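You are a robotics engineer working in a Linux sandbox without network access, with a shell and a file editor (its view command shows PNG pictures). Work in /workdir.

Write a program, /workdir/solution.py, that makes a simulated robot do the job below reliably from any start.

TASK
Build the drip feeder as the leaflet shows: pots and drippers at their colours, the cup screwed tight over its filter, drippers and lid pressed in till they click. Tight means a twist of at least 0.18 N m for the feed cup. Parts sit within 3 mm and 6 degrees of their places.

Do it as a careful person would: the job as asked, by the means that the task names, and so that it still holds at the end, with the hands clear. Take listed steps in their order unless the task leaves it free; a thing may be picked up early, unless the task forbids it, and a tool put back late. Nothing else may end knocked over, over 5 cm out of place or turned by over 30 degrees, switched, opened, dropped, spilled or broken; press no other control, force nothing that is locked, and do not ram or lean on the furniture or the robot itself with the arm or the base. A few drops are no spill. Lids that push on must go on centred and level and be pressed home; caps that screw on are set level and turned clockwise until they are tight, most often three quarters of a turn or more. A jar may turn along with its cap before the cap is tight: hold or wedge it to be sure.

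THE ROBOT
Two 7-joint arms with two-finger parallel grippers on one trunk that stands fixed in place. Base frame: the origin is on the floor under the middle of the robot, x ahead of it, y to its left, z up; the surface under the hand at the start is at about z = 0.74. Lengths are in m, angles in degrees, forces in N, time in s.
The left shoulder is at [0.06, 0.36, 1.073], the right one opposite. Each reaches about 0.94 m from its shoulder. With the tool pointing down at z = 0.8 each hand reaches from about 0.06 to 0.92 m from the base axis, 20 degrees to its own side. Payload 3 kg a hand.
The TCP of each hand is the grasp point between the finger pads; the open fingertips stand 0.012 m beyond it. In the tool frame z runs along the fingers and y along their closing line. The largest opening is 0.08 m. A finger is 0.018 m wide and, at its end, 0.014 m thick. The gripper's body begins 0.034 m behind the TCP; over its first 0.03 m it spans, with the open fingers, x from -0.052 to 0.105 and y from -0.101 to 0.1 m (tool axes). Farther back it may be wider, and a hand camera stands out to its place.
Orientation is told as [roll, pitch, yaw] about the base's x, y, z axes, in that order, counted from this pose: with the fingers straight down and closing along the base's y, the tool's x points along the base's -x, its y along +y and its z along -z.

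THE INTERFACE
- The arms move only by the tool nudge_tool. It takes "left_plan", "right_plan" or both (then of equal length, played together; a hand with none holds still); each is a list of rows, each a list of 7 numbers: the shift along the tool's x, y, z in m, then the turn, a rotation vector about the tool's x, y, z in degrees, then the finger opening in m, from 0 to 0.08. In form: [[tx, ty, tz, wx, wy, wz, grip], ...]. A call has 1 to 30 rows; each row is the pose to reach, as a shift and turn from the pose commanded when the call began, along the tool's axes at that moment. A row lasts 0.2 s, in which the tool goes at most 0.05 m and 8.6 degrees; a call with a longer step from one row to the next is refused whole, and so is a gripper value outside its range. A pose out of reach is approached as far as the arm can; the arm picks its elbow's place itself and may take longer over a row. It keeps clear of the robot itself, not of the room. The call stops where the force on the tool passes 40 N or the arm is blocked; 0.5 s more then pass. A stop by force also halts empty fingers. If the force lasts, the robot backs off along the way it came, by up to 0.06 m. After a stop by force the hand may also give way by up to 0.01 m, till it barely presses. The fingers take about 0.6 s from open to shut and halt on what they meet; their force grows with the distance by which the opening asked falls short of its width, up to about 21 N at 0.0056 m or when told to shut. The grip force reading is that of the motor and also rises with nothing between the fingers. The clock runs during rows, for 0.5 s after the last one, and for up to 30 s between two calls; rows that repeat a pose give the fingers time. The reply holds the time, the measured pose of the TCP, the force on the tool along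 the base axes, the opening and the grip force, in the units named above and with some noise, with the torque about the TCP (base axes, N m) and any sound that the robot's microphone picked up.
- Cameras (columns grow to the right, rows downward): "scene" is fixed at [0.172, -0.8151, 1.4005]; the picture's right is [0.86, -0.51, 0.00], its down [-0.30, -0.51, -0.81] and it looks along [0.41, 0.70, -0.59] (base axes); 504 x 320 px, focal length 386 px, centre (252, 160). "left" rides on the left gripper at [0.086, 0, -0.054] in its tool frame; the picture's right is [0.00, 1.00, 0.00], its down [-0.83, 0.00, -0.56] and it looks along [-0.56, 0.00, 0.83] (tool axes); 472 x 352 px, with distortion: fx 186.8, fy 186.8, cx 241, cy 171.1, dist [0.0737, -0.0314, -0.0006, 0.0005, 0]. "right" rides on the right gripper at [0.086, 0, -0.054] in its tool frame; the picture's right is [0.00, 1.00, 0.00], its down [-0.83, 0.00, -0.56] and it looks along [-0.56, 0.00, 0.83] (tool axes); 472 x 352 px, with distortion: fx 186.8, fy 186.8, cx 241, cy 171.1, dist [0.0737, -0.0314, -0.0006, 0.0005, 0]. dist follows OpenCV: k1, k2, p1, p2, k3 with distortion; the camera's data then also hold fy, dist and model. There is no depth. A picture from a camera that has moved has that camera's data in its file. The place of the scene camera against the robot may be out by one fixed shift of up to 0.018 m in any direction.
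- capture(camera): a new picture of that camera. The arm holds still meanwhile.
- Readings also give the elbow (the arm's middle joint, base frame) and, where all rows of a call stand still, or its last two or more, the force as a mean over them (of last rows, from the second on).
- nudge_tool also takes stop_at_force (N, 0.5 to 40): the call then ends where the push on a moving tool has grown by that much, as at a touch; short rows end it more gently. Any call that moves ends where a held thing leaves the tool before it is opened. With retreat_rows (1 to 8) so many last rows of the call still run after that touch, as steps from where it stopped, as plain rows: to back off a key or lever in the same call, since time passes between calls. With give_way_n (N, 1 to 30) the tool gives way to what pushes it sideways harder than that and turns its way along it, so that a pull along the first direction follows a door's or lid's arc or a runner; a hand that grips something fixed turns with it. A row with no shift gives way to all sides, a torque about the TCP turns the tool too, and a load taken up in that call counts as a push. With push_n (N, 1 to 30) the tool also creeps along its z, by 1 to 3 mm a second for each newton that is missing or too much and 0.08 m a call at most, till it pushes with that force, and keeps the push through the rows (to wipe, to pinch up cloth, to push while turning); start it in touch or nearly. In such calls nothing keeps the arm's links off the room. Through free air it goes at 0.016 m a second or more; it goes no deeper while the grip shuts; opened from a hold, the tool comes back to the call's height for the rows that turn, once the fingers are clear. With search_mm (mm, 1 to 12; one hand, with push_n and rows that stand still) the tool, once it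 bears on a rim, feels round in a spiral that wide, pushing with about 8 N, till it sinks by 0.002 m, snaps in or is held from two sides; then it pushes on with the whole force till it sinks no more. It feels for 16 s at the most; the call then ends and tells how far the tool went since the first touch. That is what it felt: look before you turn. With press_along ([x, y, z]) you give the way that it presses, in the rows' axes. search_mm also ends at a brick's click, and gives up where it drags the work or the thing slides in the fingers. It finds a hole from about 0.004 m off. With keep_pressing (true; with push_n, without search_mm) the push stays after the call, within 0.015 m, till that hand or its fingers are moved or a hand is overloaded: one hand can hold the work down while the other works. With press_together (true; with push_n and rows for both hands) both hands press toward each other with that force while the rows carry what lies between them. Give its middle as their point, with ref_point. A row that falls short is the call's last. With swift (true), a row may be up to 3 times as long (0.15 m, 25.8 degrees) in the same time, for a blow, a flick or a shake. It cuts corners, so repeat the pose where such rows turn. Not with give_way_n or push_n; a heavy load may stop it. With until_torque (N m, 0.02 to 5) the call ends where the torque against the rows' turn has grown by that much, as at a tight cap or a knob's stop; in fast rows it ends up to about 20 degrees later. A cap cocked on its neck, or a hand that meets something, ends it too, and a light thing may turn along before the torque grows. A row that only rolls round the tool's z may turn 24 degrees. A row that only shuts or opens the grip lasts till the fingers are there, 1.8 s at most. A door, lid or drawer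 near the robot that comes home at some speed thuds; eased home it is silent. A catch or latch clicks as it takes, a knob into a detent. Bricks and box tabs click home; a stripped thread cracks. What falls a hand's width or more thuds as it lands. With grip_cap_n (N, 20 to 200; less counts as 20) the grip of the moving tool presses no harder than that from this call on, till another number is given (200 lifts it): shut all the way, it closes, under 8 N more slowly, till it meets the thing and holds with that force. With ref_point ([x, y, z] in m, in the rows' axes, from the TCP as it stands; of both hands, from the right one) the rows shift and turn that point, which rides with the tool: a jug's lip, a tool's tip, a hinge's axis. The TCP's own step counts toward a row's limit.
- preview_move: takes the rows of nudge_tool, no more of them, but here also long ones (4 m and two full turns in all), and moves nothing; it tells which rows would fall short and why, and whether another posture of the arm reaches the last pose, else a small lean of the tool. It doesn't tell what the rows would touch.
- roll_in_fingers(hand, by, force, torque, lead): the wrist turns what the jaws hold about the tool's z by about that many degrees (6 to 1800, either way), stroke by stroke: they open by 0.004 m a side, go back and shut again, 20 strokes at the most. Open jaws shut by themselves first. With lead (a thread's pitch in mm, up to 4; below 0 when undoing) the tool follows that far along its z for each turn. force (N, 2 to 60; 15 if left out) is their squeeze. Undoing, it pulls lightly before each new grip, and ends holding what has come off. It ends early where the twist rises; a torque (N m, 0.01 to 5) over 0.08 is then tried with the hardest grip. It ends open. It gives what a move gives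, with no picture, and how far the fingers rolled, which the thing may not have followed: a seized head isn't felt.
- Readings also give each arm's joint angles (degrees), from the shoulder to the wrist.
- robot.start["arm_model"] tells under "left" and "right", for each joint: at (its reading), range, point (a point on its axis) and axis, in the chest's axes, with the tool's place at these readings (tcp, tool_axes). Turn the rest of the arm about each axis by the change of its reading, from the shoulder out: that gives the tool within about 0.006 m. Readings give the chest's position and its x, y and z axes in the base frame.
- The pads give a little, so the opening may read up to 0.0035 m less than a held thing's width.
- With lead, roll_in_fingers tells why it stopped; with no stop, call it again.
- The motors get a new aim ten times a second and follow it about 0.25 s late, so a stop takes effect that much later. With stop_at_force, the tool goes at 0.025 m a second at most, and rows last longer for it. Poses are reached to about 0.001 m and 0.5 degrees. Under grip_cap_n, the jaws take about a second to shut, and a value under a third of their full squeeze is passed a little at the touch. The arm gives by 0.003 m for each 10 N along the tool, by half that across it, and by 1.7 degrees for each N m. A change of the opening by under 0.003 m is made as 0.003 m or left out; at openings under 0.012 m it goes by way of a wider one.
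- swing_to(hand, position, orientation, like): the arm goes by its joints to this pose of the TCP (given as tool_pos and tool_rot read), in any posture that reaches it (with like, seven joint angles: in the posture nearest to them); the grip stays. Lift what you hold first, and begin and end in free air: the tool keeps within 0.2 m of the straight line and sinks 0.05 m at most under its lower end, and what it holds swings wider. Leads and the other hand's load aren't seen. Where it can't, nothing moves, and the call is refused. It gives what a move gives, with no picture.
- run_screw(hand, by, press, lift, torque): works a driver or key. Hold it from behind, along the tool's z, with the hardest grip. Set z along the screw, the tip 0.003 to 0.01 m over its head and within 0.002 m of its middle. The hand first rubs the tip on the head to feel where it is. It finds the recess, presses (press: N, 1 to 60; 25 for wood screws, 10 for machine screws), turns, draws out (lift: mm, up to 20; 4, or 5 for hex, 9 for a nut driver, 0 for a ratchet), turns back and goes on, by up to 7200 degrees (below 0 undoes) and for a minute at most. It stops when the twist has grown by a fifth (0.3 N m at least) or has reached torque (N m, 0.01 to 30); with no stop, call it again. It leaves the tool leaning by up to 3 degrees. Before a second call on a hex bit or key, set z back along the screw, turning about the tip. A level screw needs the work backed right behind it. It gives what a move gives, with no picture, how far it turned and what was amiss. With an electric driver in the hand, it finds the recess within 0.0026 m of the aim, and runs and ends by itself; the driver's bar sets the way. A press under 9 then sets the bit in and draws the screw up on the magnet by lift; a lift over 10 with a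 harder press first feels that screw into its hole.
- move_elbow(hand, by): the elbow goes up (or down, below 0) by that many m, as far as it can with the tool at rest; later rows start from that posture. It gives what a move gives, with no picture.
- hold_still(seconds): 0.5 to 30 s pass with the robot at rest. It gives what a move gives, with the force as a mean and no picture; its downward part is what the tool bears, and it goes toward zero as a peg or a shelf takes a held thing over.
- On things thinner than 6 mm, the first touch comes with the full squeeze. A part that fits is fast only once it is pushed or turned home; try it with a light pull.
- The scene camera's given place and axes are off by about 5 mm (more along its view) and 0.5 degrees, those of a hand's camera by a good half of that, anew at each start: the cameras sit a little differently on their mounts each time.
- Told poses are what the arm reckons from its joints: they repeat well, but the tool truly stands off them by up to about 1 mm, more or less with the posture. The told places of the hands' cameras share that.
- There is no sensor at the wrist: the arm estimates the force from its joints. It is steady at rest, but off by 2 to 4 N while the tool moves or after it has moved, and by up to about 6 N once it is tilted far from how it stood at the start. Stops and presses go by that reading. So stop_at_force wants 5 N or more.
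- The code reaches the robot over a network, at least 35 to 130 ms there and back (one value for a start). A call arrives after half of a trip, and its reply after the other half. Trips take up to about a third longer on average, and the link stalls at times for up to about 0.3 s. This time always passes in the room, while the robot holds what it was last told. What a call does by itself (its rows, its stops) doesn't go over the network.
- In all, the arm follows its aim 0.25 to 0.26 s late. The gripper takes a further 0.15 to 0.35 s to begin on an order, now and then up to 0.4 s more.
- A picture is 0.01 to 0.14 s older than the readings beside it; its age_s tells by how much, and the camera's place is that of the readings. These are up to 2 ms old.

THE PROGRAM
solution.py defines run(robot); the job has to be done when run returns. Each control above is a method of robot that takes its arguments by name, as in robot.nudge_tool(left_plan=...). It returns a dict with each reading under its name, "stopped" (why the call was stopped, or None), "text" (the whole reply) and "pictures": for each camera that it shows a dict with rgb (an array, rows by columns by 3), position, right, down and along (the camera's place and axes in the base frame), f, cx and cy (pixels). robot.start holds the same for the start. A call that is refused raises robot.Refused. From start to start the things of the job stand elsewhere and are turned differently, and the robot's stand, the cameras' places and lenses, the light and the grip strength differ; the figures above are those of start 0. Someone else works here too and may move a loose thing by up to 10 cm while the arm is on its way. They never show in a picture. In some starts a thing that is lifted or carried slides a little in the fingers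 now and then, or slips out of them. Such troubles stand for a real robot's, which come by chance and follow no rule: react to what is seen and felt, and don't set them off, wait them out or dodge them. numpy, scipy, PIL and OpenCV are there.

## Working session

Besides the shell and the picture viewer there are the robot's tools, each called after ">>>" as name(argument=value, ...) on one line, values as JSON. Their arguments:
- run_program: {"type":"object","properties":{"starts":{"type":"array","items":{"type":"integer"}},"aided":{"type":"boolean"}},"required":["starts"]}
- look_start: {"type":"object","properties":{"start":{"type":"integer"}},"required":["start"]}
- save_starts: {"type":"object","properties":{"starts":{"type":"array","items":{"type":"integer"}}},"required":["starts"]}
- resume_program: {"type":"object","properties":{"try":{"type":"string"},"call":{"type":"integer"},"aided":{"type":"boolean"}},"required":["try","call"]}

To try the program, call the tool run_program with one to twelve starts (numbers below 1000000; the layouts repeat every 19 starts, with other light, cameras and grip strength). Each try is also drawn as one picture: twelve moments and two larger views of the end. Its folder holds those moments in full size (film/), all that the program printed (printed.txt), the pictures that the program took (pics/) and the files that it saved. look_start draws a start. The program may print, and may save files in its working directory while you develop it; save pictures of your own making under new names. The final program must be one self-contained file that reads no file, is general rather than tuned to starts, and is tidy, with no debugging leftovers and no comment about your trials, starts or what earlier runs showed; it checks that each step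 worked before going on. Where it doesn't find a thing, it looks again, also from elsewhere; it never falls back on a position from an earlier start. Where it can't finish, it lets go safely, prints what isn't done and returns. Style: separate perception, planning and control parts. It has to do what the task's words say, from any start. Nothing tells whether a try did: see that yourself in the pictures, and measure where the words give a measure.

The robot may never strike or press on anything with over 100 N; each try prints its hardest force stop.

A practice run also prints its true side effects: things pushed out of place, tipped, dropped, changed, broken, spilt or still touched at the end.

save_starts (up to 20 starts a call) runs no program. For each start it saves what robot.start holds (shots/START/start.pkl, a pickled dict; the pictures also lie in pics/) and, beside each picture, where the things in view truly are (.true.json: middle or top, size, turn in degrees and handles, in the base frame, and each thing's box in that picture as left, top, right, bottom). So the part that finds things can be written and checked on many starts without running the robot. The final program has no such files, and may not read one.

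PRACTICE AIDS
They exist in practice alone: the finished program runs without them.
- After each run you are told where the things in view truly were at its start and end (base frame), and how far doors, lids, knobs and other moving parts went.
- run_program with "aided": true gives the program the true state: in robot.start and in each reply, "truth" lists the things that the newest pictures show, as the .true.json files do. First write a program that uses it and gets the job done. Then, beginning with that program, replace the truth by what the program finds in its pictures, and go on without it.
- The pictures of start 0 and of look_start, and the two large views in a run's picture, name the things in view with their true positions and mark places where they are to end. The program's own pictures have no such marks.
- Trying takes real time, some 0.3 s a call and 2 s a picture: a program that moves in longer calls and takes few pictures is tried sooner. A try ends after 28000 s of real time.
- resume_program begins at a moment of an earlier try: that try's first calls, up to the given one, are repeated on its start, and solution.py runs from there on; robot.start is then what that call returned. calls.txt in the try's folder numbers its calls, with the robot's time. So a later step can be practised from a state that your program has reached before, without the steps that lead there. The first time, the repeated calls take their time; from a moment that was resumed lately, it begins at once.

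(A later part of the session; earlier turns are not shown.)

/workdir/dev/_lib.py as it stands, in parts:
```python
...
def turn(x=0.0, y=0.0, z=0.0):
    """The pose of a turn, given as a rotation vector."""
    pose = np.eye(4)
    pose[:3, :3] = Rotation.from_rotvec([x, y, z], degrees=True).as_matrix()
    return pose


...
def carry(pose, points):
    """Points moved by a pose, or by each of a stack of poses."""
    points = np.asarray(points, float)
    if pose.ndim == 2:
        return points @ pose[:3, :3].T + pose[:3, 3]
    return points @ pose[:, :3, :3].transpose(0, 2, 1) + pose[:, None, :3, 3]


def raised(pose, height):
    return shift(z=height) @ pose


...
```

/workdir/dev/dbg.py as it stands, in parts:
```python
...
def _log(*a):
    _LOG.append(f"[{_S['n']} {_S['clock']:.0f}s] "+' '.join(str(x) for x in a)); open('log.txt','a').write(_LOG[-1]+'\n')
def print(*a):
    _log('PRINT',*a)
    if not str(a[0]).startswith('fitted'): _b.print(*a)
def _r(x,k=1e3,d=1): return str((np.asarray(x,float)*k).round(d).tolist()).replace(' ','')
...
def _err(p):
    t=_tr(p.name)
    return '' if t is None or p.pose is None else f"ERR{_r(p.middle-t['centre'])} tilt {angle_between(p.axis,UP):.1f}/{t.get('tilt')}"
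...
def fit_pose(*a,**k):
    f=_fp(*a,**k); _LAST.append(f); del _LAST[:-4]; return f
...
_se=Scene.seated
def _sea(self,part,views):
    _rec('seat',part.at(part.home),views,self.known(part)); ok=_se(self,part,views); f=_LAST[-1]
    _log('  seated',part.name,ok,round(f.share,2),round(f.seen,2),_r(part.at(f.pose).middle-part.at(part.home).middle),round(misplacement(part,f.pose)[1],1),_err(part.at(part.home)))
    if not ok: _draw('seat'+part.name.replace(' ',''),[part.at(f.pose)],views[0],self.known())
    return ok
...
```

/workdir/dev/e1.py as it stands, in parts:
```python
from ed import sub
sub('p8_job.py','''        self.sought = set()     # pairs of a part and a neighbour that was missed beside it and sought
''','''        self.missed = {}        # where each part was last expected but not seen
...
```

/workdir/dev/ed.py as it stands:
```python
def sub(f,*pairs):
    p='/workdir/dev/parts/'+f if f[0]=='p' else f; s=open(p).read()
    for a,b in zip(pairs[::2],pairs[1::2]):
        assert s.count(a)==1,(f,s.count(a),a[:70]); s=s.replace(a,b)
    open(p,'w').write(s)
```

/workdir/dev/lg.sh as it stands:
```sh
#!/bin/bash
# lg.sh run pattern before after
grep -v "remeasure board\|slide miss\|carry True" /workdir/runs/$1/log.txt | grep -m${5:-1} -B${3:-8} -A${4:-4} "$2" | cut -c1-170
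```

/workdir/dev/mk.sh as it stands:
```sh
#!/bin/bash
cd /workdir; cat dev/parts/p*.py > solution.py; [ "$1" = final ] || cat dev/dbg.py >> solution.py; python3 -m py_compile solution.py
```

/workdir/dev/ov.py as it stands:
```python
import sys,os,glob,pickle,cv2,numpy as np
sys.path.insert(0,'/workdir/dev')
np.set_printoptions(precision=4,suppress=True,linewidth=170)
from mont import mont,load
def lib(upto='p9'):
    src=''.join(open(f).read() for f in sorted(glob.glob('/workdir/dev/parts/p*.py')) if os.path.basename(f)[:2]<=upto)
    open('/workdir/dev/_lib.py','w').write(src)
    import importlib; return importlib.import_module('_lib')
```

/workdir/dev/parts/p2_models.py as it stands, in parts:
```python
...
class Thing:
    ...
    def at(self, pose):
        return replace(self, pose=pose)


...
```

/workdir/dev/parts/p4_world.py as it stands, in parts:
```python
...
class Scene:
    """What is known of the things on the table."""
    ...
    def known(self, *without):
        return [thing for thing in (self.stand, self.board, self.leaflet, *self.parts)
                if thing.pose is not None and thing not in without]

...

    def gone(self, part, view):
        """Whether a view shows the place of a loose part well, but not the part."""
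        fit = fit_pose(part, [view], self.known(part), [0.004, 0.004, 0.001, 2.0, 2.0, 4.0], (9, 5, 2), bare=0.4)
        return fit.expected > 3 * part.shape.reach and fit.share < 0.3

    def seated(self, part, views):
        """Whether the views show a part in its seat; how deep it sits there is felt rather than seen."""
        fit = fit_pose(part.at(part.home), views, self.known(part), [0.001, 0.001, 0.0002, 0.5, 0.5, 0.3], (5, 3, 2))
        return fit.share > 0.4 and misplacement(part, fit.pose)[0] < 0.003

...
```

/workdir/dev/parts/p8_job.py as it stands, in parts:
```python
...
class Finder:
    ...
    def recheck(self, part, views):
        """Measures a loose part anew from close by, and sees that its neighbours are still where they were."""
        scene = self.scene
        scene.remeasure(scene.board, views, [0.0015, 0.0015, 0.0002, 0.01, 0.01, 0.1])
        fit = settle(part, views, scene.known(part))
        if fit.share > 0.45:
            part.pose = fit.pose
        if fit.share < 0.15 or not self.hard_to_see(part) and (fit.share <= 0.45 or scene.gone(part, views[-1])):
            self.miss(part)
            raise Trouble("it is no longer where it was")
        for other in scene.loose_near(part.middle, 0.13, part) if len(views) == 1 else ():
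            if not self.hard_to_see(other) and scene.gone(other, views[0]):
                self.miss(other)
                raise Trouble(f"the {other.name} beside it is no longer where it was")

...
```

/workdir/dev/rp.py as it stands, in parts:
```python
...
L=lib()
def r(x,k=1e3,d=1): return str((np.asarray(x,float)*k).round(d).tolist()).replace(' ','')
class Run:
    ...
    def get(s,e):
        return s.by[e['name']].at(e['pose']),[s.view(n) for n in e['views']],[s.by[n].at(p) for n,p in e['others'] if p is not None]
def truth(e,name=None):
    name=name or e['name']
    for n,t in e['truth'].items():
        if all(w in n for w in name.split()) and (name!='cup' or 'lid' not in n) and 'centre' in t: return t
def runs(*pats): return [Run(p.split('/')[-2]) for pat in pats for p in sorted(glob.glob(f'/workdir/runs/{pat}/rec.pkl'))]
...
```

```bash
cd /workdir; for s in 70 71 73; do echo == $s; dev/lg.sh 026_start$s "no room" 5 4; done; dev/lg.sh 026_start73 "no longer" 4 6; grep -A60 "PLAN filter" runs/026_start72/log.txt | grep -v "slide miss\|carry\|board" | cut -c1-150 | head -50
```

```text
== 70
[277 443s]     nudge 26.0 [0.6971, 0.0853, 0.9063] [-7.9, 2.1, 19.9] 0.0 heard: snap
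[282 449s]   seated red dripper True 0.71 0.08 [-0.6,0.2,0.0] 0.1 ERR[-0.4,0.4,-0.5] tilt 0.9/1
[282 449s] PRINT fitted the red dripper
[282 449s] PLAN green dripper right c7.6 tilt19 lean80 w21/27 final=False 9.5s
[291 469s]   settle green dripper 0.91 0.1 [-0.3,1.1,0.8] ERR[0.1,1.6,0.9] tilt 98.6/98
[291 469s] PRINT green dripper: there is no room for the hand
[291 469s] PLAN green dripper right c7.7 tilt19 lean80 w21/35 final=False 10.4s
[296 482s]   settle green dripper 0.94 0.1 [0.1,-0.4,0.3] ERR[0.3,1.2,1.2] tilt 98.0/98
[299 486s]   settle green dripper 0.93 0.1 [-0.3,-0.2,0.4] ERR[0.0,0.9,1.6] tilt 97.1/98
[308 504s]   held green dripper shares [0.85,0.87] d [-0.3,-0.4,0.6] [0.2,0.3,0.4] ERR[-2.9,-0.5,-0.3] tilt 76.4/78
== 71
[196 309s]     nudge 7.0 [0.6719, -0.0997, 0.8785] [-0.2, 0.1, -0.5] 0.0147 stopped in row 5 (right hand): TOUCH
[202 317s]   seated rail True 0.74 0.83 [0.2,-0.2,-0.1] 0.2 ERR[-2.4,-0.6,0.6] tilt 1.1/1
[202 317s] PRINT fitted the rail
[202 317s] PLAN red dripper left c5.7 tilt17 lean60 w21/35 final=True 10.9s
[211 335s]   settle red dripper 0.91 0.0 [-1.5,0.3,0.2] ERR[0.3,-0.4,0.3] tilt 77.0/77
[211 335s] PRINT red dripper: there is no room for the hand
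[211 335s] PLAN red dripper left c9.3 tilt7 lean70 w10/16 final=False 10.1s
[216 349s]   settle red dripper 0.9 0.0 [0.3,0.1,0.2] ERR[0.6,-0.3,0.5] tilt 77.0/77
[219 353s]   settle red dripper 0.9 0.0 [-0.3,-0.0,-0.2] ERR[0.3,-0.3,0.3] tilt 77.0/77
[230 371s]   held red dripper shares [0.46,0.4] d [-2.7,0.0,0.3] [-0.0,0.4,0.0] ERR[1.4,-0.3,-2.8] tilt 77.4/85
== 73
[227 346s]     nudge 26.0 [0.6966, -0.0134, 0.9056] [-4.8, 2.7, 18.9] 0.0 heard: snap
[232 352s]   seated red dripper True 0.84 0.09 [0.7,-0.2,0.0] 0.0 ERR[-0.3,3.0,-0.9] tilt 0.7/1
[232 352s] PRINT fitted the red dripper
[232 352s] PLAN green dripper right c5.5 tilt27 lean50 w21/35 final=True 7.3s
[241 368s]   settle green dripper 0.96 0.0 [1.1,0.9,0.1] ERR[2.5,-0.3,0.0] tilt 77.0/77
[241 368s] PRINT green dripper: there is no room for the hand
[241 368s] PLAN green dripper right c5.9 tilt3 lean80 w21/35 final=False 15.1s
[245 383s]   settle green dripper 0.89 0.0 [-0.6,-0.5,0.7] ERR[1.9,-0.8,0.7] tilt 77.0/77
[248 386s]   settle green dripper 0.81 0.0 [-0.1,0.2,0.2] ERR[1.7,-0.7,0.9] tilt 77.0/77
[257 402s]   held green dripper shares [0.73,0.69] d [-0.3,0.2,0.1] [-0.1,0.5,-0.2] ERR[0.1,0.5,0.3] tilt 76.6/78
[380 610s] PRINT fitted the yellow dripper
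[380 610s] PLAN filter left c1.9 tilt10 lean10 w34/48 final=True 2.5s
[389 624s]   settle filter 0.99 0.0 [-0.1,-0.4,0.5] ERR[-0.1,1.0,-0.1] tilt 0.0/0
[392 628s]   settle filter 0.48 0.0 [0.3,0.0,-0.7] ERR[82.3,-50.0,-0.8] tilt 0.0/0
[392 628s] PRINT filter: it is no longer where it was
[402 637s]  search filter 0.93 [0.68,0.366,0.755] 0 ERR[-0.9,0.6,-0.3] tilt 0.0/0
[402 637s] PLAN filter left c1.9 tilt10 lean10 w34/48 final=True 2.5s
[407 645s]   settle filter 0.98 0.0 [0.0,-0.5,0.1] ERR[-0.9,0.2,-0.2] tilt 0.0/0
[410 649s]   settle filter 0.96 0.0 [-0.1,0.1,0.3] ERR[-0.9,0.3,0.1] tilt 0.0/0
[420 667s]   held filter shares [0.73,0.75] d [-1.4,0.0,0.5] [0.2,0.2,-0.0] ERR[1.0,-0.7,-0.5] tilt 0.8/1
[420 667s]   remeasure rail True 0.87 0.62 [-1.8,1.7,-0.5] [-0.0,0.1,0.0] ERR[-1.7,1.3,-0.2] tilt 0.9/1
[444 739s] PLAN filter left c4.6 tilt40 lean40 w34/48 final=True 2.5s
[453 753s]   settle filter 1.0 0.0 [-0.1,-1.2,0.5] ERR[1.2,-1.0,-0.0] tilt 0.0/0
[456 756s]   settle filter 0.98 0.0 [0.1,-0.2,0.5] ERR[1.2,-1.2,0.4] tilt 0.0/0
[469 786s]   held filter shares [0.8,0.86] d [-1.7,0.2,-1.2] [-0.1,-0.1,0.0] ERR[1.9,-1.9,1.4] tilt 0.9/1
[469 786s]   remeasure rail True 0.81 0.37 [1.4,-0.8,0.7] [-0.0,0.1,0.0] ERR[1.4,-2.1,0.6] tilt 0.9/1
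[472 790s]   held filter shares [0.84,0.89] d [-0.1,0.1,-0.0] [-0.1,-0.2,-0.0] ERR[2.1,-2.2,1.5] tilt 0.7/1
[472 790s]   remeasure rail True 0.73 0.23 [0.5,0.1,0.1] [-0.1,-0.0,-0.0] ERR[1.9,-1.9,0.7] tilt 0.9/1
[474 794s]     dip [807.9,-150.0,918.6] 0.7 -3.5 [-1.1, -0.6, 4.8] [0.1, 0.24, 0.2]
[475 795s]     nudge 7.0 [0.8074, -0.1495, 0.9153] [-1.1, -0.8, 3.9] 0.033 stopped in row 4 (left hand): TOUCH
[476 798s]     nudge 12.0 [0.8078, -0.1494, 0.9151] [-1.2, -1.0, 4.1] 0.033 stopped in row 9 (left hand): TOUCH
[476 798s] PRINT filter: it stuck 10 mm over its seat
[482 804s]   held filter shares [0.8,0.82] d [-0.1,0.0,0.0] [-0.0,-0.1,-0.0] ERR[1.8,-1.6,1.7] tilt 0.7/1
[482 804s]   remeasure rail True 0.79 0.29 [-0.5,0.6,0.1] [-0.2,0.0,0.2] ERR[1.4,-0.1,0.9] tilt 1.0/1
[485 808s]   held filter shares [0.85,0.94] d [0.1,-0.0,-0.0] [-0.0,-0.2,-0.0] ERR[1.9,-2.4,0.6] tilt 0.7/1
[485 808s]   remeasure rail True 0.72 0.24 [0.6,-0.8,-0.3] [0.1,-0.1,-0.1] ERR[2.0,-1.0,0.6] tilt 1.0/1
[487 812s]     dip [808.0,-150.0,918.5] 0.2 -3.5 [-3.1, 0.0, 5.0] [0.26, 0.11, 0.29]
[488 814s]     nudge 7.0 [0.807, -0.1495, 0.9148] [-2.9, -1.3, 2.9] 0.033 stopped in row 4 (left hand): TOUCH
[489 816s]     nudge 12.0 [0.8079, -0.1499, 0.9152] [-1.6, 0.0, 3.0] 0.033 stopped in row 10 (left hand): TOUCH
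[489 816s] PRINT filter: it stuck 10 mm over its seat
[498 837s]   held filter shares [0.92,0.91] d [0.1,-0.0,0.0] [-0.0,-0.4,-0.0] ERR[-0.1,0.3,1.9] tilt 0.7/0
[502 845s]     nudge 7.0 [0.5919, 0.0982, 0.7718] [0.8, -0.3, 2.1] 0.0326 stopped in row 6 (left hand): TOUCH
[507 850s]   settle filter 1.0 0.0 [0.3,0.0,-0.8] ERR[1.1,-0.0,0.0] tilt 0.0/0
[507 850s] PLAN filter right c1.1 tilt0 lean0 w34/48 final=True 2.3s
[516 865s]   settle filter 0.81 0.0 [-3.2,-0.5,-0.3] ERR[-2.2,-0.5,-0.3] tilt 0.0/0
[519 869s]   settle filter 0.73 0.0 [0.2,0.2,0.5] ERR[-2.0,-0.3,0.2] tilt 0.0/0
[530 894s]   held filter shares [0.67,0.67] d [1.0,0.1,-0.0] [-0.2,-0.1,0.0] ERR[1.0,-1.4,0.8] tilt 1.1/1
[530 894s]   remeasure rail True 0.87 0.63 [-2.3,0.9,-0.2] [0.1,-0.0,-0.1] ERR[-0.3,-0.2,0.4] tilt 0.9/1
[533 899s]   held filter shares [0.7,0.69] d [0.4,-0.1,-0.2] [0.1,-0.1,-0.0] ERR[0.9,-0.6,0.4] tilt 1.2/1
[533 899s]   remeasure rail True 0.7 0.39 [0.1,-0.1,0.4] [0.0,0.1,0.1] ERR[-0.2,-0.3,0.8] tilt 0.9/1
[535 902s]     dip [809.3,-151.2,915.7] 0.1 -3.5 [1.1, 0.9, -0.2] [-0.15, 0.04, 0.01]
[541 910s]   seated filter True 0.92 0.17 [0.2,-0.1,0.0] 0.1 ERR[-0.1,-1.3,0.7] tilt 0.9/1
[541 910s] PRINT fitted the filter
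[541 910s] PLAN cup right c0.0 tilt0 lean0 w58/72 final=True 2.2s
[547 920s]   settle cup 0.81 0.0 [0.6,-0.1,0.1] ERR[-1.1,1.1,0.1] tilt 0.0/0
[550 924s]   settle cup 0.67 0.0 [0.3,0.1,0.1] ERR[-0.8,1.2,0.3] tilt 0.1/0
[561 943s]   held cup shares [0.51,0.54] d [2.0,0.2,-0.2] [-0.0,0.0,0.0] ERR[0.1,-0.0,1.0] tilt 0.7/1
[561 943s]   remeasure rail True 0.95 0.62 [0.2,0.2,-0.2] [0.1,-0.1,-0.1] ERR[-0.1,-0.3,0.6] tilt 0.9/1
[564 948s]   held cup shares [0.54,0.51] d [0.1,0.0,0.2] [-0.0,-0.3,0.0] ERR[-0.2,-0.1,0.6] tilt 1.3/1
[564 948s]   remeasure rail True 0.85 0.51 [0.2,-0.1,-0.2] [0.1,-0.1,0.0] ERR[0.1,-0.4,0.4] tilt 1.0/1
[566 952s]     dip [808.8,-151.0,973.6] -0.1 -3.5 [0.0, -0.7, -0.8] [0.07, -0.01, 0.08]
[570 985s]     roll_ 360 [0.8071, -0.1502, 0.9563] [0.2, 0.6, -0.9] 0.0717 fingers rolled: 360.0 strokes: 3
[571 1023s]     roll_ 360 [0.8071, -0.1501, 0.9546] [0.0, -0.4, -1.5] 0.0717 fingers rolled: 313.0 strokes: 4 stopped: the twist at the wrist rose to 
[576 1029s]   seated cup True 0.78 0.41 [0.2,0.9,-0.1] 0.2 ERR[0.3,-0.4,0.6] tilt 1.0/1
[576 1029s] PRINT fitted the cup
[576 1029s] PLAN lid left c5.1 tilt40 lean40 w18/32 final=False 6.7s
[586 1051s]   settle lid 0.98 0.0 [1.0,-1.1,1.0] ERR[1.9,-1.1,0.8] tilt 0.0/0
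[589 1054s]   settle lid 0.95 0.0 [0.2,-0.2,0.3] ERR[2.0,-1.3,1.1] tilt 0.0/0
```

```bash
cd /workdir; cat dev/rp.py; cat dev/r8.py | head -30
```

```text
import pickle,glob,numpy as np,cv2
from ov import lib,mont
L=lib()
def r(x,k=1e3,d=1): return str((np.asarray(x,float)*k).round(d).tolist()).replace(' ','')
class Run:
    def __init__(s,name):
        s.name=name; s.d=d=pickle.load(open(f'/workdir/runs/{name}/rec.pkl','rb')); st=d['start']; s.rec=d['rec']
        s.cams={}
        for h in L.HANDS:
            c=L.Camera(st['pictures'][h],L.tool_pose(st[h+'_tool_pos'],st[h+'_tool_rot']))
            if h in d['cams']: c.error,c.balance=d['cams'][h]
            s.cams[h]=c
        s.scene=L.Scene(L.Thing('stand',L.stand_shape(L.COLOURS),'mahogany',np.eye(4)),L.COLOURS)
        s.by={t.name:t for t in (s.scene.stand,s.scene.board,s.scene.leaflet,*s.scene.parts)}
    def view(s,n):
        e=s.d['views'][n]; v=L.View.__new__(L.View); v.camera=s.cams[e['hand']]; v.told=e['told']; v.tool=v.told@L.inverse(v.camera.mount)
        v.fingers=L.Thing('fingers',L.finger_shape(e['opening']),pose=v.tool); v.rgb=cv2.imdecode(e['png'],1).astype(np.float32); v.maps={}; v.n=n; v.hand=e['hand']; return v
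    def get(s,e):
        return s.by[e['name']].at(e['pose']),[s.view(n) for n in e['views']],[s.by[n].at(p) for n,p in e['others'] if p is not None]
def truth(e,name=None):
    name=name or e['name']
    for n,t in e['truth'].items():
        if all(w in n for w in name.split()) and (name!='cup' or 'lid' not in n) and 'centre' in t: return t
def runs(*pats): return [Run(p.split('/')[-2]) for pat in pats for p in sorted(glob.glob(f'/workdir/runs/{pat}/rec.pkl'))]
def draw(things,v,others=(),sc=2,crop=None):
    im=cv2.resize((255*(v.rgb.clip(0,255)/255)**.75).astype(np.uint8),None,fx=sc,fy=sc,interpolation=cv2.INTER_CUBIC)
    for t in things:
        e=L.Edges(t,v,[o for o in others if o.name!=t.name],2)
        for a,tr,u in zip(v.project(L.carry(t.pose,e.points)),e.trust,e.support()):
            cv2.circle(im,tuple(int(c) for c in ((a+.5)*sc-.5).round()),1,(0,255,0) if u>.5 else (255,0,255) if tr>.3 else (0,128,255),-1)
    if crop:
        c=v.project(things[0].middle); x=int(np.clip(c[0]*sc-crop[0]/2,0,im.shape[1]-crop[0])); y=int(np.clip(c[1]*sc-crop[1]/2,0,im.shape[0]-crop[1])); im=im[y:y+crop[1],x:x+crop[0]]
    return im
# over_seat on recorded views: positives (seat checks) and negatives (parts not yet fitted)
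from rp import *
import sys,collections
res=collections.defaultdict(list)
def shares(part,views,others):
    out=[]
    for h in L.spaced(0.0,part.depth,0.008):
        f=L.fit_pose(part.at(L.raised(part.home,h)),views,others,[0.001,0.001,0.004,3.0,3.0,0.5],(5,3,2)); out.append(f)
    out=[f for f in out if f.expected>1.5*part.shape.reach]
    return max(out,key=lambda f:f.merit) if out else None, max([f.share for f in out],default=0)
for R in runs(*sys.argv[1:]):
    for e in R.rec:
        if e['kind']!='seat': continue
        p,vs,oth=R.get(e); poses=dict(e['others']); poses[p.name]=e['pose']
        for n,t in R.by.items(): t.pose=poses.get(n)
        for q in R.scene.parts:
            if q.base.pose is None: continue
            if q.base is not R.scene.stand and L.misplacement(q.base,q.base.pose)[0]>.002 if q.base is not R.scene.stand and q.base.base.pose is not None else False: continue
            isin=q.pose is not None and L.misplacement(q,q.pose)[0]<.002
            if isin and q.name!=p.name: continue
            others=[t for t in R.by.values() if t.pose is not None and t is not q]
            f,s=shares(q,vs,others)
            if f is None: continue
            res[q.name.split()[-1],isin].append((round(s,2),R.name[-2:],vs[-1].n,q.name,round(1e3*(f.pose-q.home)[2,3],1),round(f.expected/q.shape.reach,1)))
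for k in sorted(res):
    v=sorted(res[k],reverse=not k[1]); print(k,len(v),v[:5]); 
    if k[1]: print('    dz',sorted(x[4] for x in v))
```

```bash
cd /workdir/dev; export OMP_NUM_THREADS=1 OPENBLAS_NUM_THREADS=1; cat > r9.py <<'E'
from rp import *
import sys
for R in runs(*sys.argv[1:]):
    for e in R.rec:
        if e['kind']!='seat' or e['name']!='rail': continue
        p,vs,oth=R.get(e); o=[]
        oth=[t for t in oth if t.name!='rail']
        for dz,roll in ((0,0),(-.006,2.45),(-.006,-2.45),(-.012,0)):
            home=L.raised(p.pose,dz)@L.turn(x=roll); q=p.at(home)
            t=L.fit_pose(q,vs,oth,[0.001,0.001,0.0002,0.5,0.5,0.3],(5,3,2))
            f=L.fit_pose(q,vs,oth,[0.001,0.001,0.004,2.0,0.3,0.3],(14,9,5,3,2))
            ends=np.array([[0,.14,0],[0,-.14,0]])
            d=(L.carry(f.pose,ends)-L.carry(home,ends))[:,2]
            o.append(f"{t.share:.2f}/{f.share:.2f} {r(d,d=0)}")
        print(R.name[-2:],len(vs),*o,sep=' | ')
E
python3 r9.py '025*' '026*' '023*'
```

```text
57 | 1 | 0.72/0.72 [-0.0,0.0] | 0.55/0.72 [-0.0,12.0] | 0.55/0.72 [11.0,0.0] | 0.15/0.73 [11.0,12.0]
57 | 1 | 0.94/0.94 [-0.0,-0.0] | 0.78/0.94 [-0.0,11.0] | 0.77/0.94 [11.0,0.0] | 0.68/0.94 [12.0,12.0]
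59 | 1 | 0.81/0.81 [-1.0,1.0] | 0.47/0.81 [-2.0,12.0] | 0.57/0.81 [11.0,1.0] | 0.29/0.81 [10.0,12.0]
60 | 1 | 0.78/0.78 [-1.0,-1.0] | 0.65/0.78 [-1.0,11.0] | 0.66/0.78 [10.0,-1.0] | 0.36/0.78 [10.0,11.0]
60 | 1 | 0.94/0.93 [-1.0,-1.0] | 0.78/0.93 [-0.0,11.0] | 0.78/0.92 [11.0,-0.0] | 0.63/0.93 [11.0,11.0]
61 | 1 | 0.81/0.81 [-1.0,-1.0] | 0.65/0.81 [-1.0,11.0] | 0.54/0.81 [11.0,-1.0] | 0.27/0.81 [11.0,11.0]
61 | 1 | 0.95/0.96 [-1.0,-1.0] | 0.79/0.96 [-1.0,11.0] | 0.79/0.96 [11.0,-1.0] | 0.64/0.96 [11.0,11.0]
66 | 1 | 0.73/0.74 [-1.0,-0.0] | 0.57/0.74 [-1.0,12.0] | 0.54/0.74 [11.0,-0.0] | 0.16/0.74 [11.0,12.0]
66 | 1 | 0.96/0.96 [-1.0,-0.0] | 0.79/0.96 [-0.0,11.0] | 0.78/0.96 [11.0,-0.0] | 0.64/0.96 [11.0,11.0]
59 | 1 | 0.84/0.85 [-2.0,1.0] | 0.57/0.84 [-2.0,13.0] | 0.66/0.84 [10.0,1.0] | 0.34/0.84 [10.0,13.0]
59 | 1 | 0.97/0.97 [-1.0,-0.0] | 0.79/0.97 [-0.0,11.0] | 0.79/0.97 [11.0,0.0] | 0.67/0.97 [11.0,12.0]
67 | 1 | 0.73/0.74 [-1.0,-0.0] | 0.58/0.74 [-1.0,12.0] | 0.55/0.74 [11.0,-0.0] | 0.15/0.74 [11.0,12.0]
67 | 1 | 0.96/0.98 [-1.0,-1.0] | 0.81/0.97 [-0.0,11.0] | 0.80/0.98 [11.0,-0.0] | 0.70/0.97 [11.0,11.0]
68 | 1 | 0.87/0.88 [-1.0,-1.0] | 0.60/0.87 [-0.0,11.0] | 0.60/0.87 [11.0,-1.0] | 0.35/0.87 [11.0,11.0]
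68 | 1 | 0.97/0.97 [-0.0,0.0] | 0.80/0.97 [0.0,12.0] | 0.81/0.97 [12.0,0.0] | 0.67/0.97 [12.0,12.0]
69 | 1 | 0.77/0.77 [-0.0,-0.0] | 0.60/0.78 [-0.0,12.0] | 0.58/0.77 [11.0,-0.0] | 0.36/0.77 [11.0,12.0]
69 | 1 | 0.98/0.98 [-0.0,-0.0] | 0.82/0.98 [-0.0,11.0] | 0.81/0.98 [11.0,-0.0] | 0.65/0.98 [11.0,12.0]
70 | 1 | 0.81/0.82 [-0.0,-1.0] | 0.57/0.82 [-0.0,11.0] | 0.50/0.82 [12.0,-1.0] | 0.25/0.82 [12.0,11.0]
70 | 1 | 0.95/0.95 [-1.0,-1.0] | 0.78/0.95 [-0.0,11.0] | 0.79/0.95 [11.0,-0.0] | 0.61/0.95 [11.0,11.0]
71 | 1 | 0.75/0.76 [-1.0,-1.0] | 0.58/0.76 [-1.0,11.0] | 0.56/0.76 [11.0,-1.0] | 0.17/0.76 [11.0,11.0]
71 | 1 | 0.95/0.96 [-0.0,-1.0] | 0.80/0.96 [-0.0,11.0] | 0.78/0.96 [11.0,-0.0] | 0.72/0.96 [11.0,11.0]
72 | 1 | 0.83/0.83 [0.0,-1.0] | 0.63/0.83 [0.0,11.0] | 0.53/0.83 [12.0,-2.0] | 0.29/0.83 [12.0,10.0]
72 | 1 | 0.93/0.93 [-0.0,-1.0] | 0.76/0.93 [0.0,11.0] | 0.77/0.93 [11.0,-0.0] | 0.64/0.93 [12.0,11.0]
73 | 1 | 0.79/0.80 [-1.0,-1.0] | 0.63/0.80 [-1.0,11.0] | 0.64/0.80 [11.0,-1.0] | 0.35/0.80 [11.0,11.0]
73 | 1 | 0.94/0.97 [-2.0,-1.0] | 0.85/0.97 [-1.0,11.0] | 0.84/0.96 [10.0,-1.0] | 0.69/0.97 [10.0,11.0]
46 | 1 | 0.87/0.88 [-1.0,-1.0] | 0.61/0.88 [-0.0,11.0] | 0.61/0.88 [11.0,-1.0] | 0.35/0.88 [11.0,11.0]
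46 | 1 | 0.97/0.97 [-0.0,-0.0] | 0.81/0.97 [-0.0,11.0] | 0.81/0.97 [11.0,-0.0] | 0.65/0.97 [12.0,12.0]
57 | 1 | 0.72/0.72 [-0.0,0.0] | 0.55/0.72 [-0.0,12.0] | 0.53/0.72 [12.0,0.0] | 0.13/0.72 [12.0,12.0]
57 | 1 | 0.94/0.94 [-1.0,-0.0] | 0.80/0.94 [-0.0,11.0] | 0.78/0.94 [11.0,-0.0] | 0.70/0.94 [11.0,12.0]
58 | 1 | 0.87/0.88 [-0.0,-1.0] | 0.59/0.87 [-0.0,11.0] | 0.58/0.87 [12.0,-1.0] | 0.35/0.87 [12.0,11.0]
58 | 1 | 0.94/0.96 [-1.0,0.0] | 0.80/0.96 [-0.0,12.0] | 0.76/0.95 [11.0,0.0] | 0.66/0.95 [11.0,12.0]
59 | 1 | 0.80/0.80 [1.0,1.0] | 0.38/0.81 [0.0,13.0] | 0.35/0.80 [13.0,1.0] | 0.21/0.81 [12.0,13.0]
59 | 1 | 0.97/0.97 [-1.0,-0.0] | 0.78/0.97 [-0.0,11.0] | 0.78/0.97 [11.0,-0.0] | 0.63/0.97 [11.0,12.0]
60 | 1 | 0.76/0.75 [-1.0,-0.0] | 0.60/0.75 [-1.0,12.0] | 0.61/0.75 [11.0,-0.0] | 0.33/0.75 [11.0,12.0]
61 | 1 | 0.82/0.83 [-1.0,-1.0] | 0.66/0.83 [-1.0,10.0] | 0.57/0.83 [11.0,-2.0] | 0.35/0.83 [11.0,10.0]
61 | 1 | 0.95/0.96 [-1.0,-1.0] | 0.78/0.96 [-1.0,11.0] | 0.79/0.96 [10.0,-1.0] | 0.63/0.96 [11.0,11.0]
62 | 1 | 0.82/0.83 [-1.0,-1.0] | 0.52/0.83 [-0.0,11.0] | 0.51/0.83 [11.0,-1.0] | 0.16/0.83 [11.0,11.0]
62 | 1 | 0.98/0.98 [0.0,0.0] | 0.80/0.98 [0.0,12.0] | 0.78/0.98 [12.0,0.0] | 0.68/0.98 [12.0,12.0]
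63 | 1 | 0.87/0.89 [-1.0,0.0] | 0.67/0.89 [-1.0,11.0] | 0.56/0.88 [11.0,-0.0] | 0.34/0.89 [11.0,12.0]
63 | 1 | 0.97/0.97 [-1.0,-0.0] | 0.79/0.97 [-0.0,11.0] | 0.80/0.97 [11.0,-0.0] | 0.65/0.97 [11.0,12.0]
64 | 1 | 0.83/0.83 [-0.0,-1.0] | 0.61/0.83 [-0.0,11.0] | 0.52/0.83 [12.0,-1.0] | 0.25/0.84 [12.0,11.0]
64 | 1 | 0.98/0.97 [-0.0,-0.0] | 0.81/0.97 [-0.0,11.0] | 0.81/0.97 [11.0,0.0] | 0.71/0.97 [12.0,12.0]
66 | 1 | 0.73/0.74 [-1.0,0.0] | 0.57/0.74 [-1.0,12.0] | 0.52/0.74 [11.0,0.0] | 0.14/0.74 [11.0,12.0]
66 | 1 | 0.96/0.97 [-1.0,-0.0] | 0.79/0.97 [-1.0,11.0] | 0.77/0.97 [11.0,-0.0] | 0.64/0.97 [11.0,11.0]
```

```bash
cd /workdir/dev; export OMP_NUM_THREADS=1 OPENBLAS_NUM_THREADS=1; cat > r9.py <<'E'
from rp import *
import sys,collections
res=collections.defaultdict(list)
for R in runs(*sys.argv[1:]):
    for e in R.rec:
        if e['kind']!='seat': continue
        p,vs,oth=R.get(e); o=[]
        oth=[t for t in oth if t.name!=p.name]
        tr=truth(e)
        for dz in (0,-.008):
            home=L.raised(p.pose,dz); q=p.at(home)
            t=L.fit_pose(q,vs,oth,[0.001,0.001,0.0002,0.5,0.5,0.3],(5,3,2))
            f=L.fit_pose(q,vs,oth,[0.001,0.001,0.004,2.0,2.0,0.3],(12,8,5,3,2))
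            d=(L.carry(f.pose,p.shape.corners)-L.carry(home,p.shape.corners))[:,2].max()
            o+=[t.share,f.share,d*1e3]
        res[p.name.split()[-1]].append(o)
np.set_printoptions(precision=2,suppress=True,linewidth=200)
for k,v in res.items():
    v=np.array(v); print(k,len(v))
    print('  true : d',np.percentile(v[:,2],[0,10,50,90,97,100]),'gain',np.percentile(v[:,1]-v[:,0],[0,10,50,90,97,100]),'alarm',((v[:,2]>5)&(v[:,1]>v[:,0]+.05)).sum())
    print('  false: d',np.percentile(v[:,5],[0,10,50,90,100]),'gain',np.percentile(v[:,4]-v[:,3],[0,10,50,90,100]),'caught',(((v[:,5]>5)&(v[:,4]>v[:,3]+.05))|(v[:,3]<.4)).mean().round(2))
E
python3 r9.py '025*' '026*' '023*'
```

```text
pot 138
  true : d [-1.78  0.9   2.94  8.75 16.35 19.3 ] gain [-0.11 -0.03  0.02  0.11  0.17  0.23] alarm 20
  false: d [ 2.91  8.05  9.88 17.59 30.06] gain [-0.03  0.05  0.18  0.3   0.53] caught 0.91
rail 44
  true : d [-0.97 -0.5   0.13  0.89  1.2   1.25] gain [-0.03  0.    0.01  0.01  0.02  0.02] alarm 0
  false: d [6.9  7.47 7.97 8.71 9.07] gain [0.18 0.24 0.28 0.45 0.54] caught 1.0
dripper 132
  true : d [-1.69 -0.65  0.47  3.98  4.67  5.06] gain [-0.09 -0.01  0.02  0.08  0.1   0.14] alarm 2
  false: d [ 5.77  6.6   7.72 11.09 12.63] gain [-0.27 -0.03  0.14  0.48  0.59] caught 0.73
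filter 23
  true : d [0.01 0.48 1.62 2.25 2.87 3.29] gain [-0.01 -0.    0.    0.02  0.03  0.04] alarm 0
  false: d [ 7.71  8.19  9.58 15.4  16.61] gain [0.11 0.15 0.26 0.47 0.65] caught 1.0
cup 45
  true : d [-0.76 -0.49  1.43  3.19  3.66  5.42] gain [-0.03 -0.01  0.01  0.05  0.07  0.09] alarm 0
  false: d [ 7.12  7.41  9.28 10.84 13.03] gain [0.06 0.14 0.24 0.35 0.48] caught 1.0
lid 44
  true : d [ 1.53  2.35  3.51  6.05  9.67 12.34] gain [-0.17 -0.13  0.01  0.1   0.25  0.38] alarm 5
  false: d [ 9.5  10.15 11.28 14.17 20.28] gain [-0.21  0.16  0.33  0.58  0.67] caught 0.98
```

```bash
cd /workdir/dev; cat > e_.py <<'E'
from ed import sub
sub('p4_world.py','''    def gone(self, part, view):
        """Whether a view shows the place of a loose part well, but not the part."""
        fit = fit_pose(part, [view], self.known(part), [0.004, 0.004, 0.001, 2.0, 2.0, 4.0], (9, 5, 2), bare=0.4)
        return fit.expected > 3 * part.shape.reach and fit.share < 0.3
''','''    def gone(self, part, view, correct=False):
        """Whether a view shows the place of a loose part well, but not the part; else its place may be corrected."""
        fit = fit_pose(part, [view], self.known(part), [0.004, 0.004, 0.0005, 0.5, 0.5, 4.0], (9, 5, 2), bare=0.4)
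        in_view = fit.expected > 3 * part.shape.reach
        if correct and in_view and fit.share > 0.65:
            part.pose = fit.pose
        return in_view and fit.share < 0.3
''','''        """Whether the views show a part in its seat; how deep it sits there is felt rather than seen."""
        fit = fit_pose(part.at(part.home), views, self.known(part), [0.001, 0.001, 0.0002, 0.5, 0.5, 0.3], (5, 3, 2))
''','''        """Whether the views show a part in its seat; how deep it sits is seen of the rail and the filter, else felt."""
        home, others = part.at(part.home), self.known(part)
        fit = fit_pose(home, views, others, [0.001, 0.001, 0.0002, 0.5, 0.5, 0.3], (5, 3, 2))
        if part in (self.rail, self.filter):
            free = fit_pose(home, views, others, [0.001, 0.001, 0.004, 2.0, 2.0, 0.3], (12, 8, 5, 3, 2))
            rises = (carry(free.pose, part.shape.corners) - carry(home.pose, part.shape.corners))[:, 2]
            if free.share > fit.share + 0.08 and rises.max() > 0.0055:
                return False
''')
sub('p8_job.py','scene.gone(other, views[0])','scene.gone(other, views[0], correct=True)')
sub('dbg.py',"ok=_se(self,part,views); f=_LAST[-1]","ok=_se(self,part,views); f=_LAST[-2 if part.name in('rail','filter') else -1]")
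open('dbg.py','a').write('''_go=Scene.gone
def _gone(self,part,view,correct=False):
    m=part.middle; g=_go(self,part,view,correct); f=_LAST[-1]
    if g or np.linalg.norm(part.middle-m)>.003: _log('    gone',part.name,g,round(f.share,2),_r(part.middle-m),_err(part))
    return g
Scene.gone=_gone
''')
E
python3 e_.py && ./mk.sh
```

```text
(no output)
```

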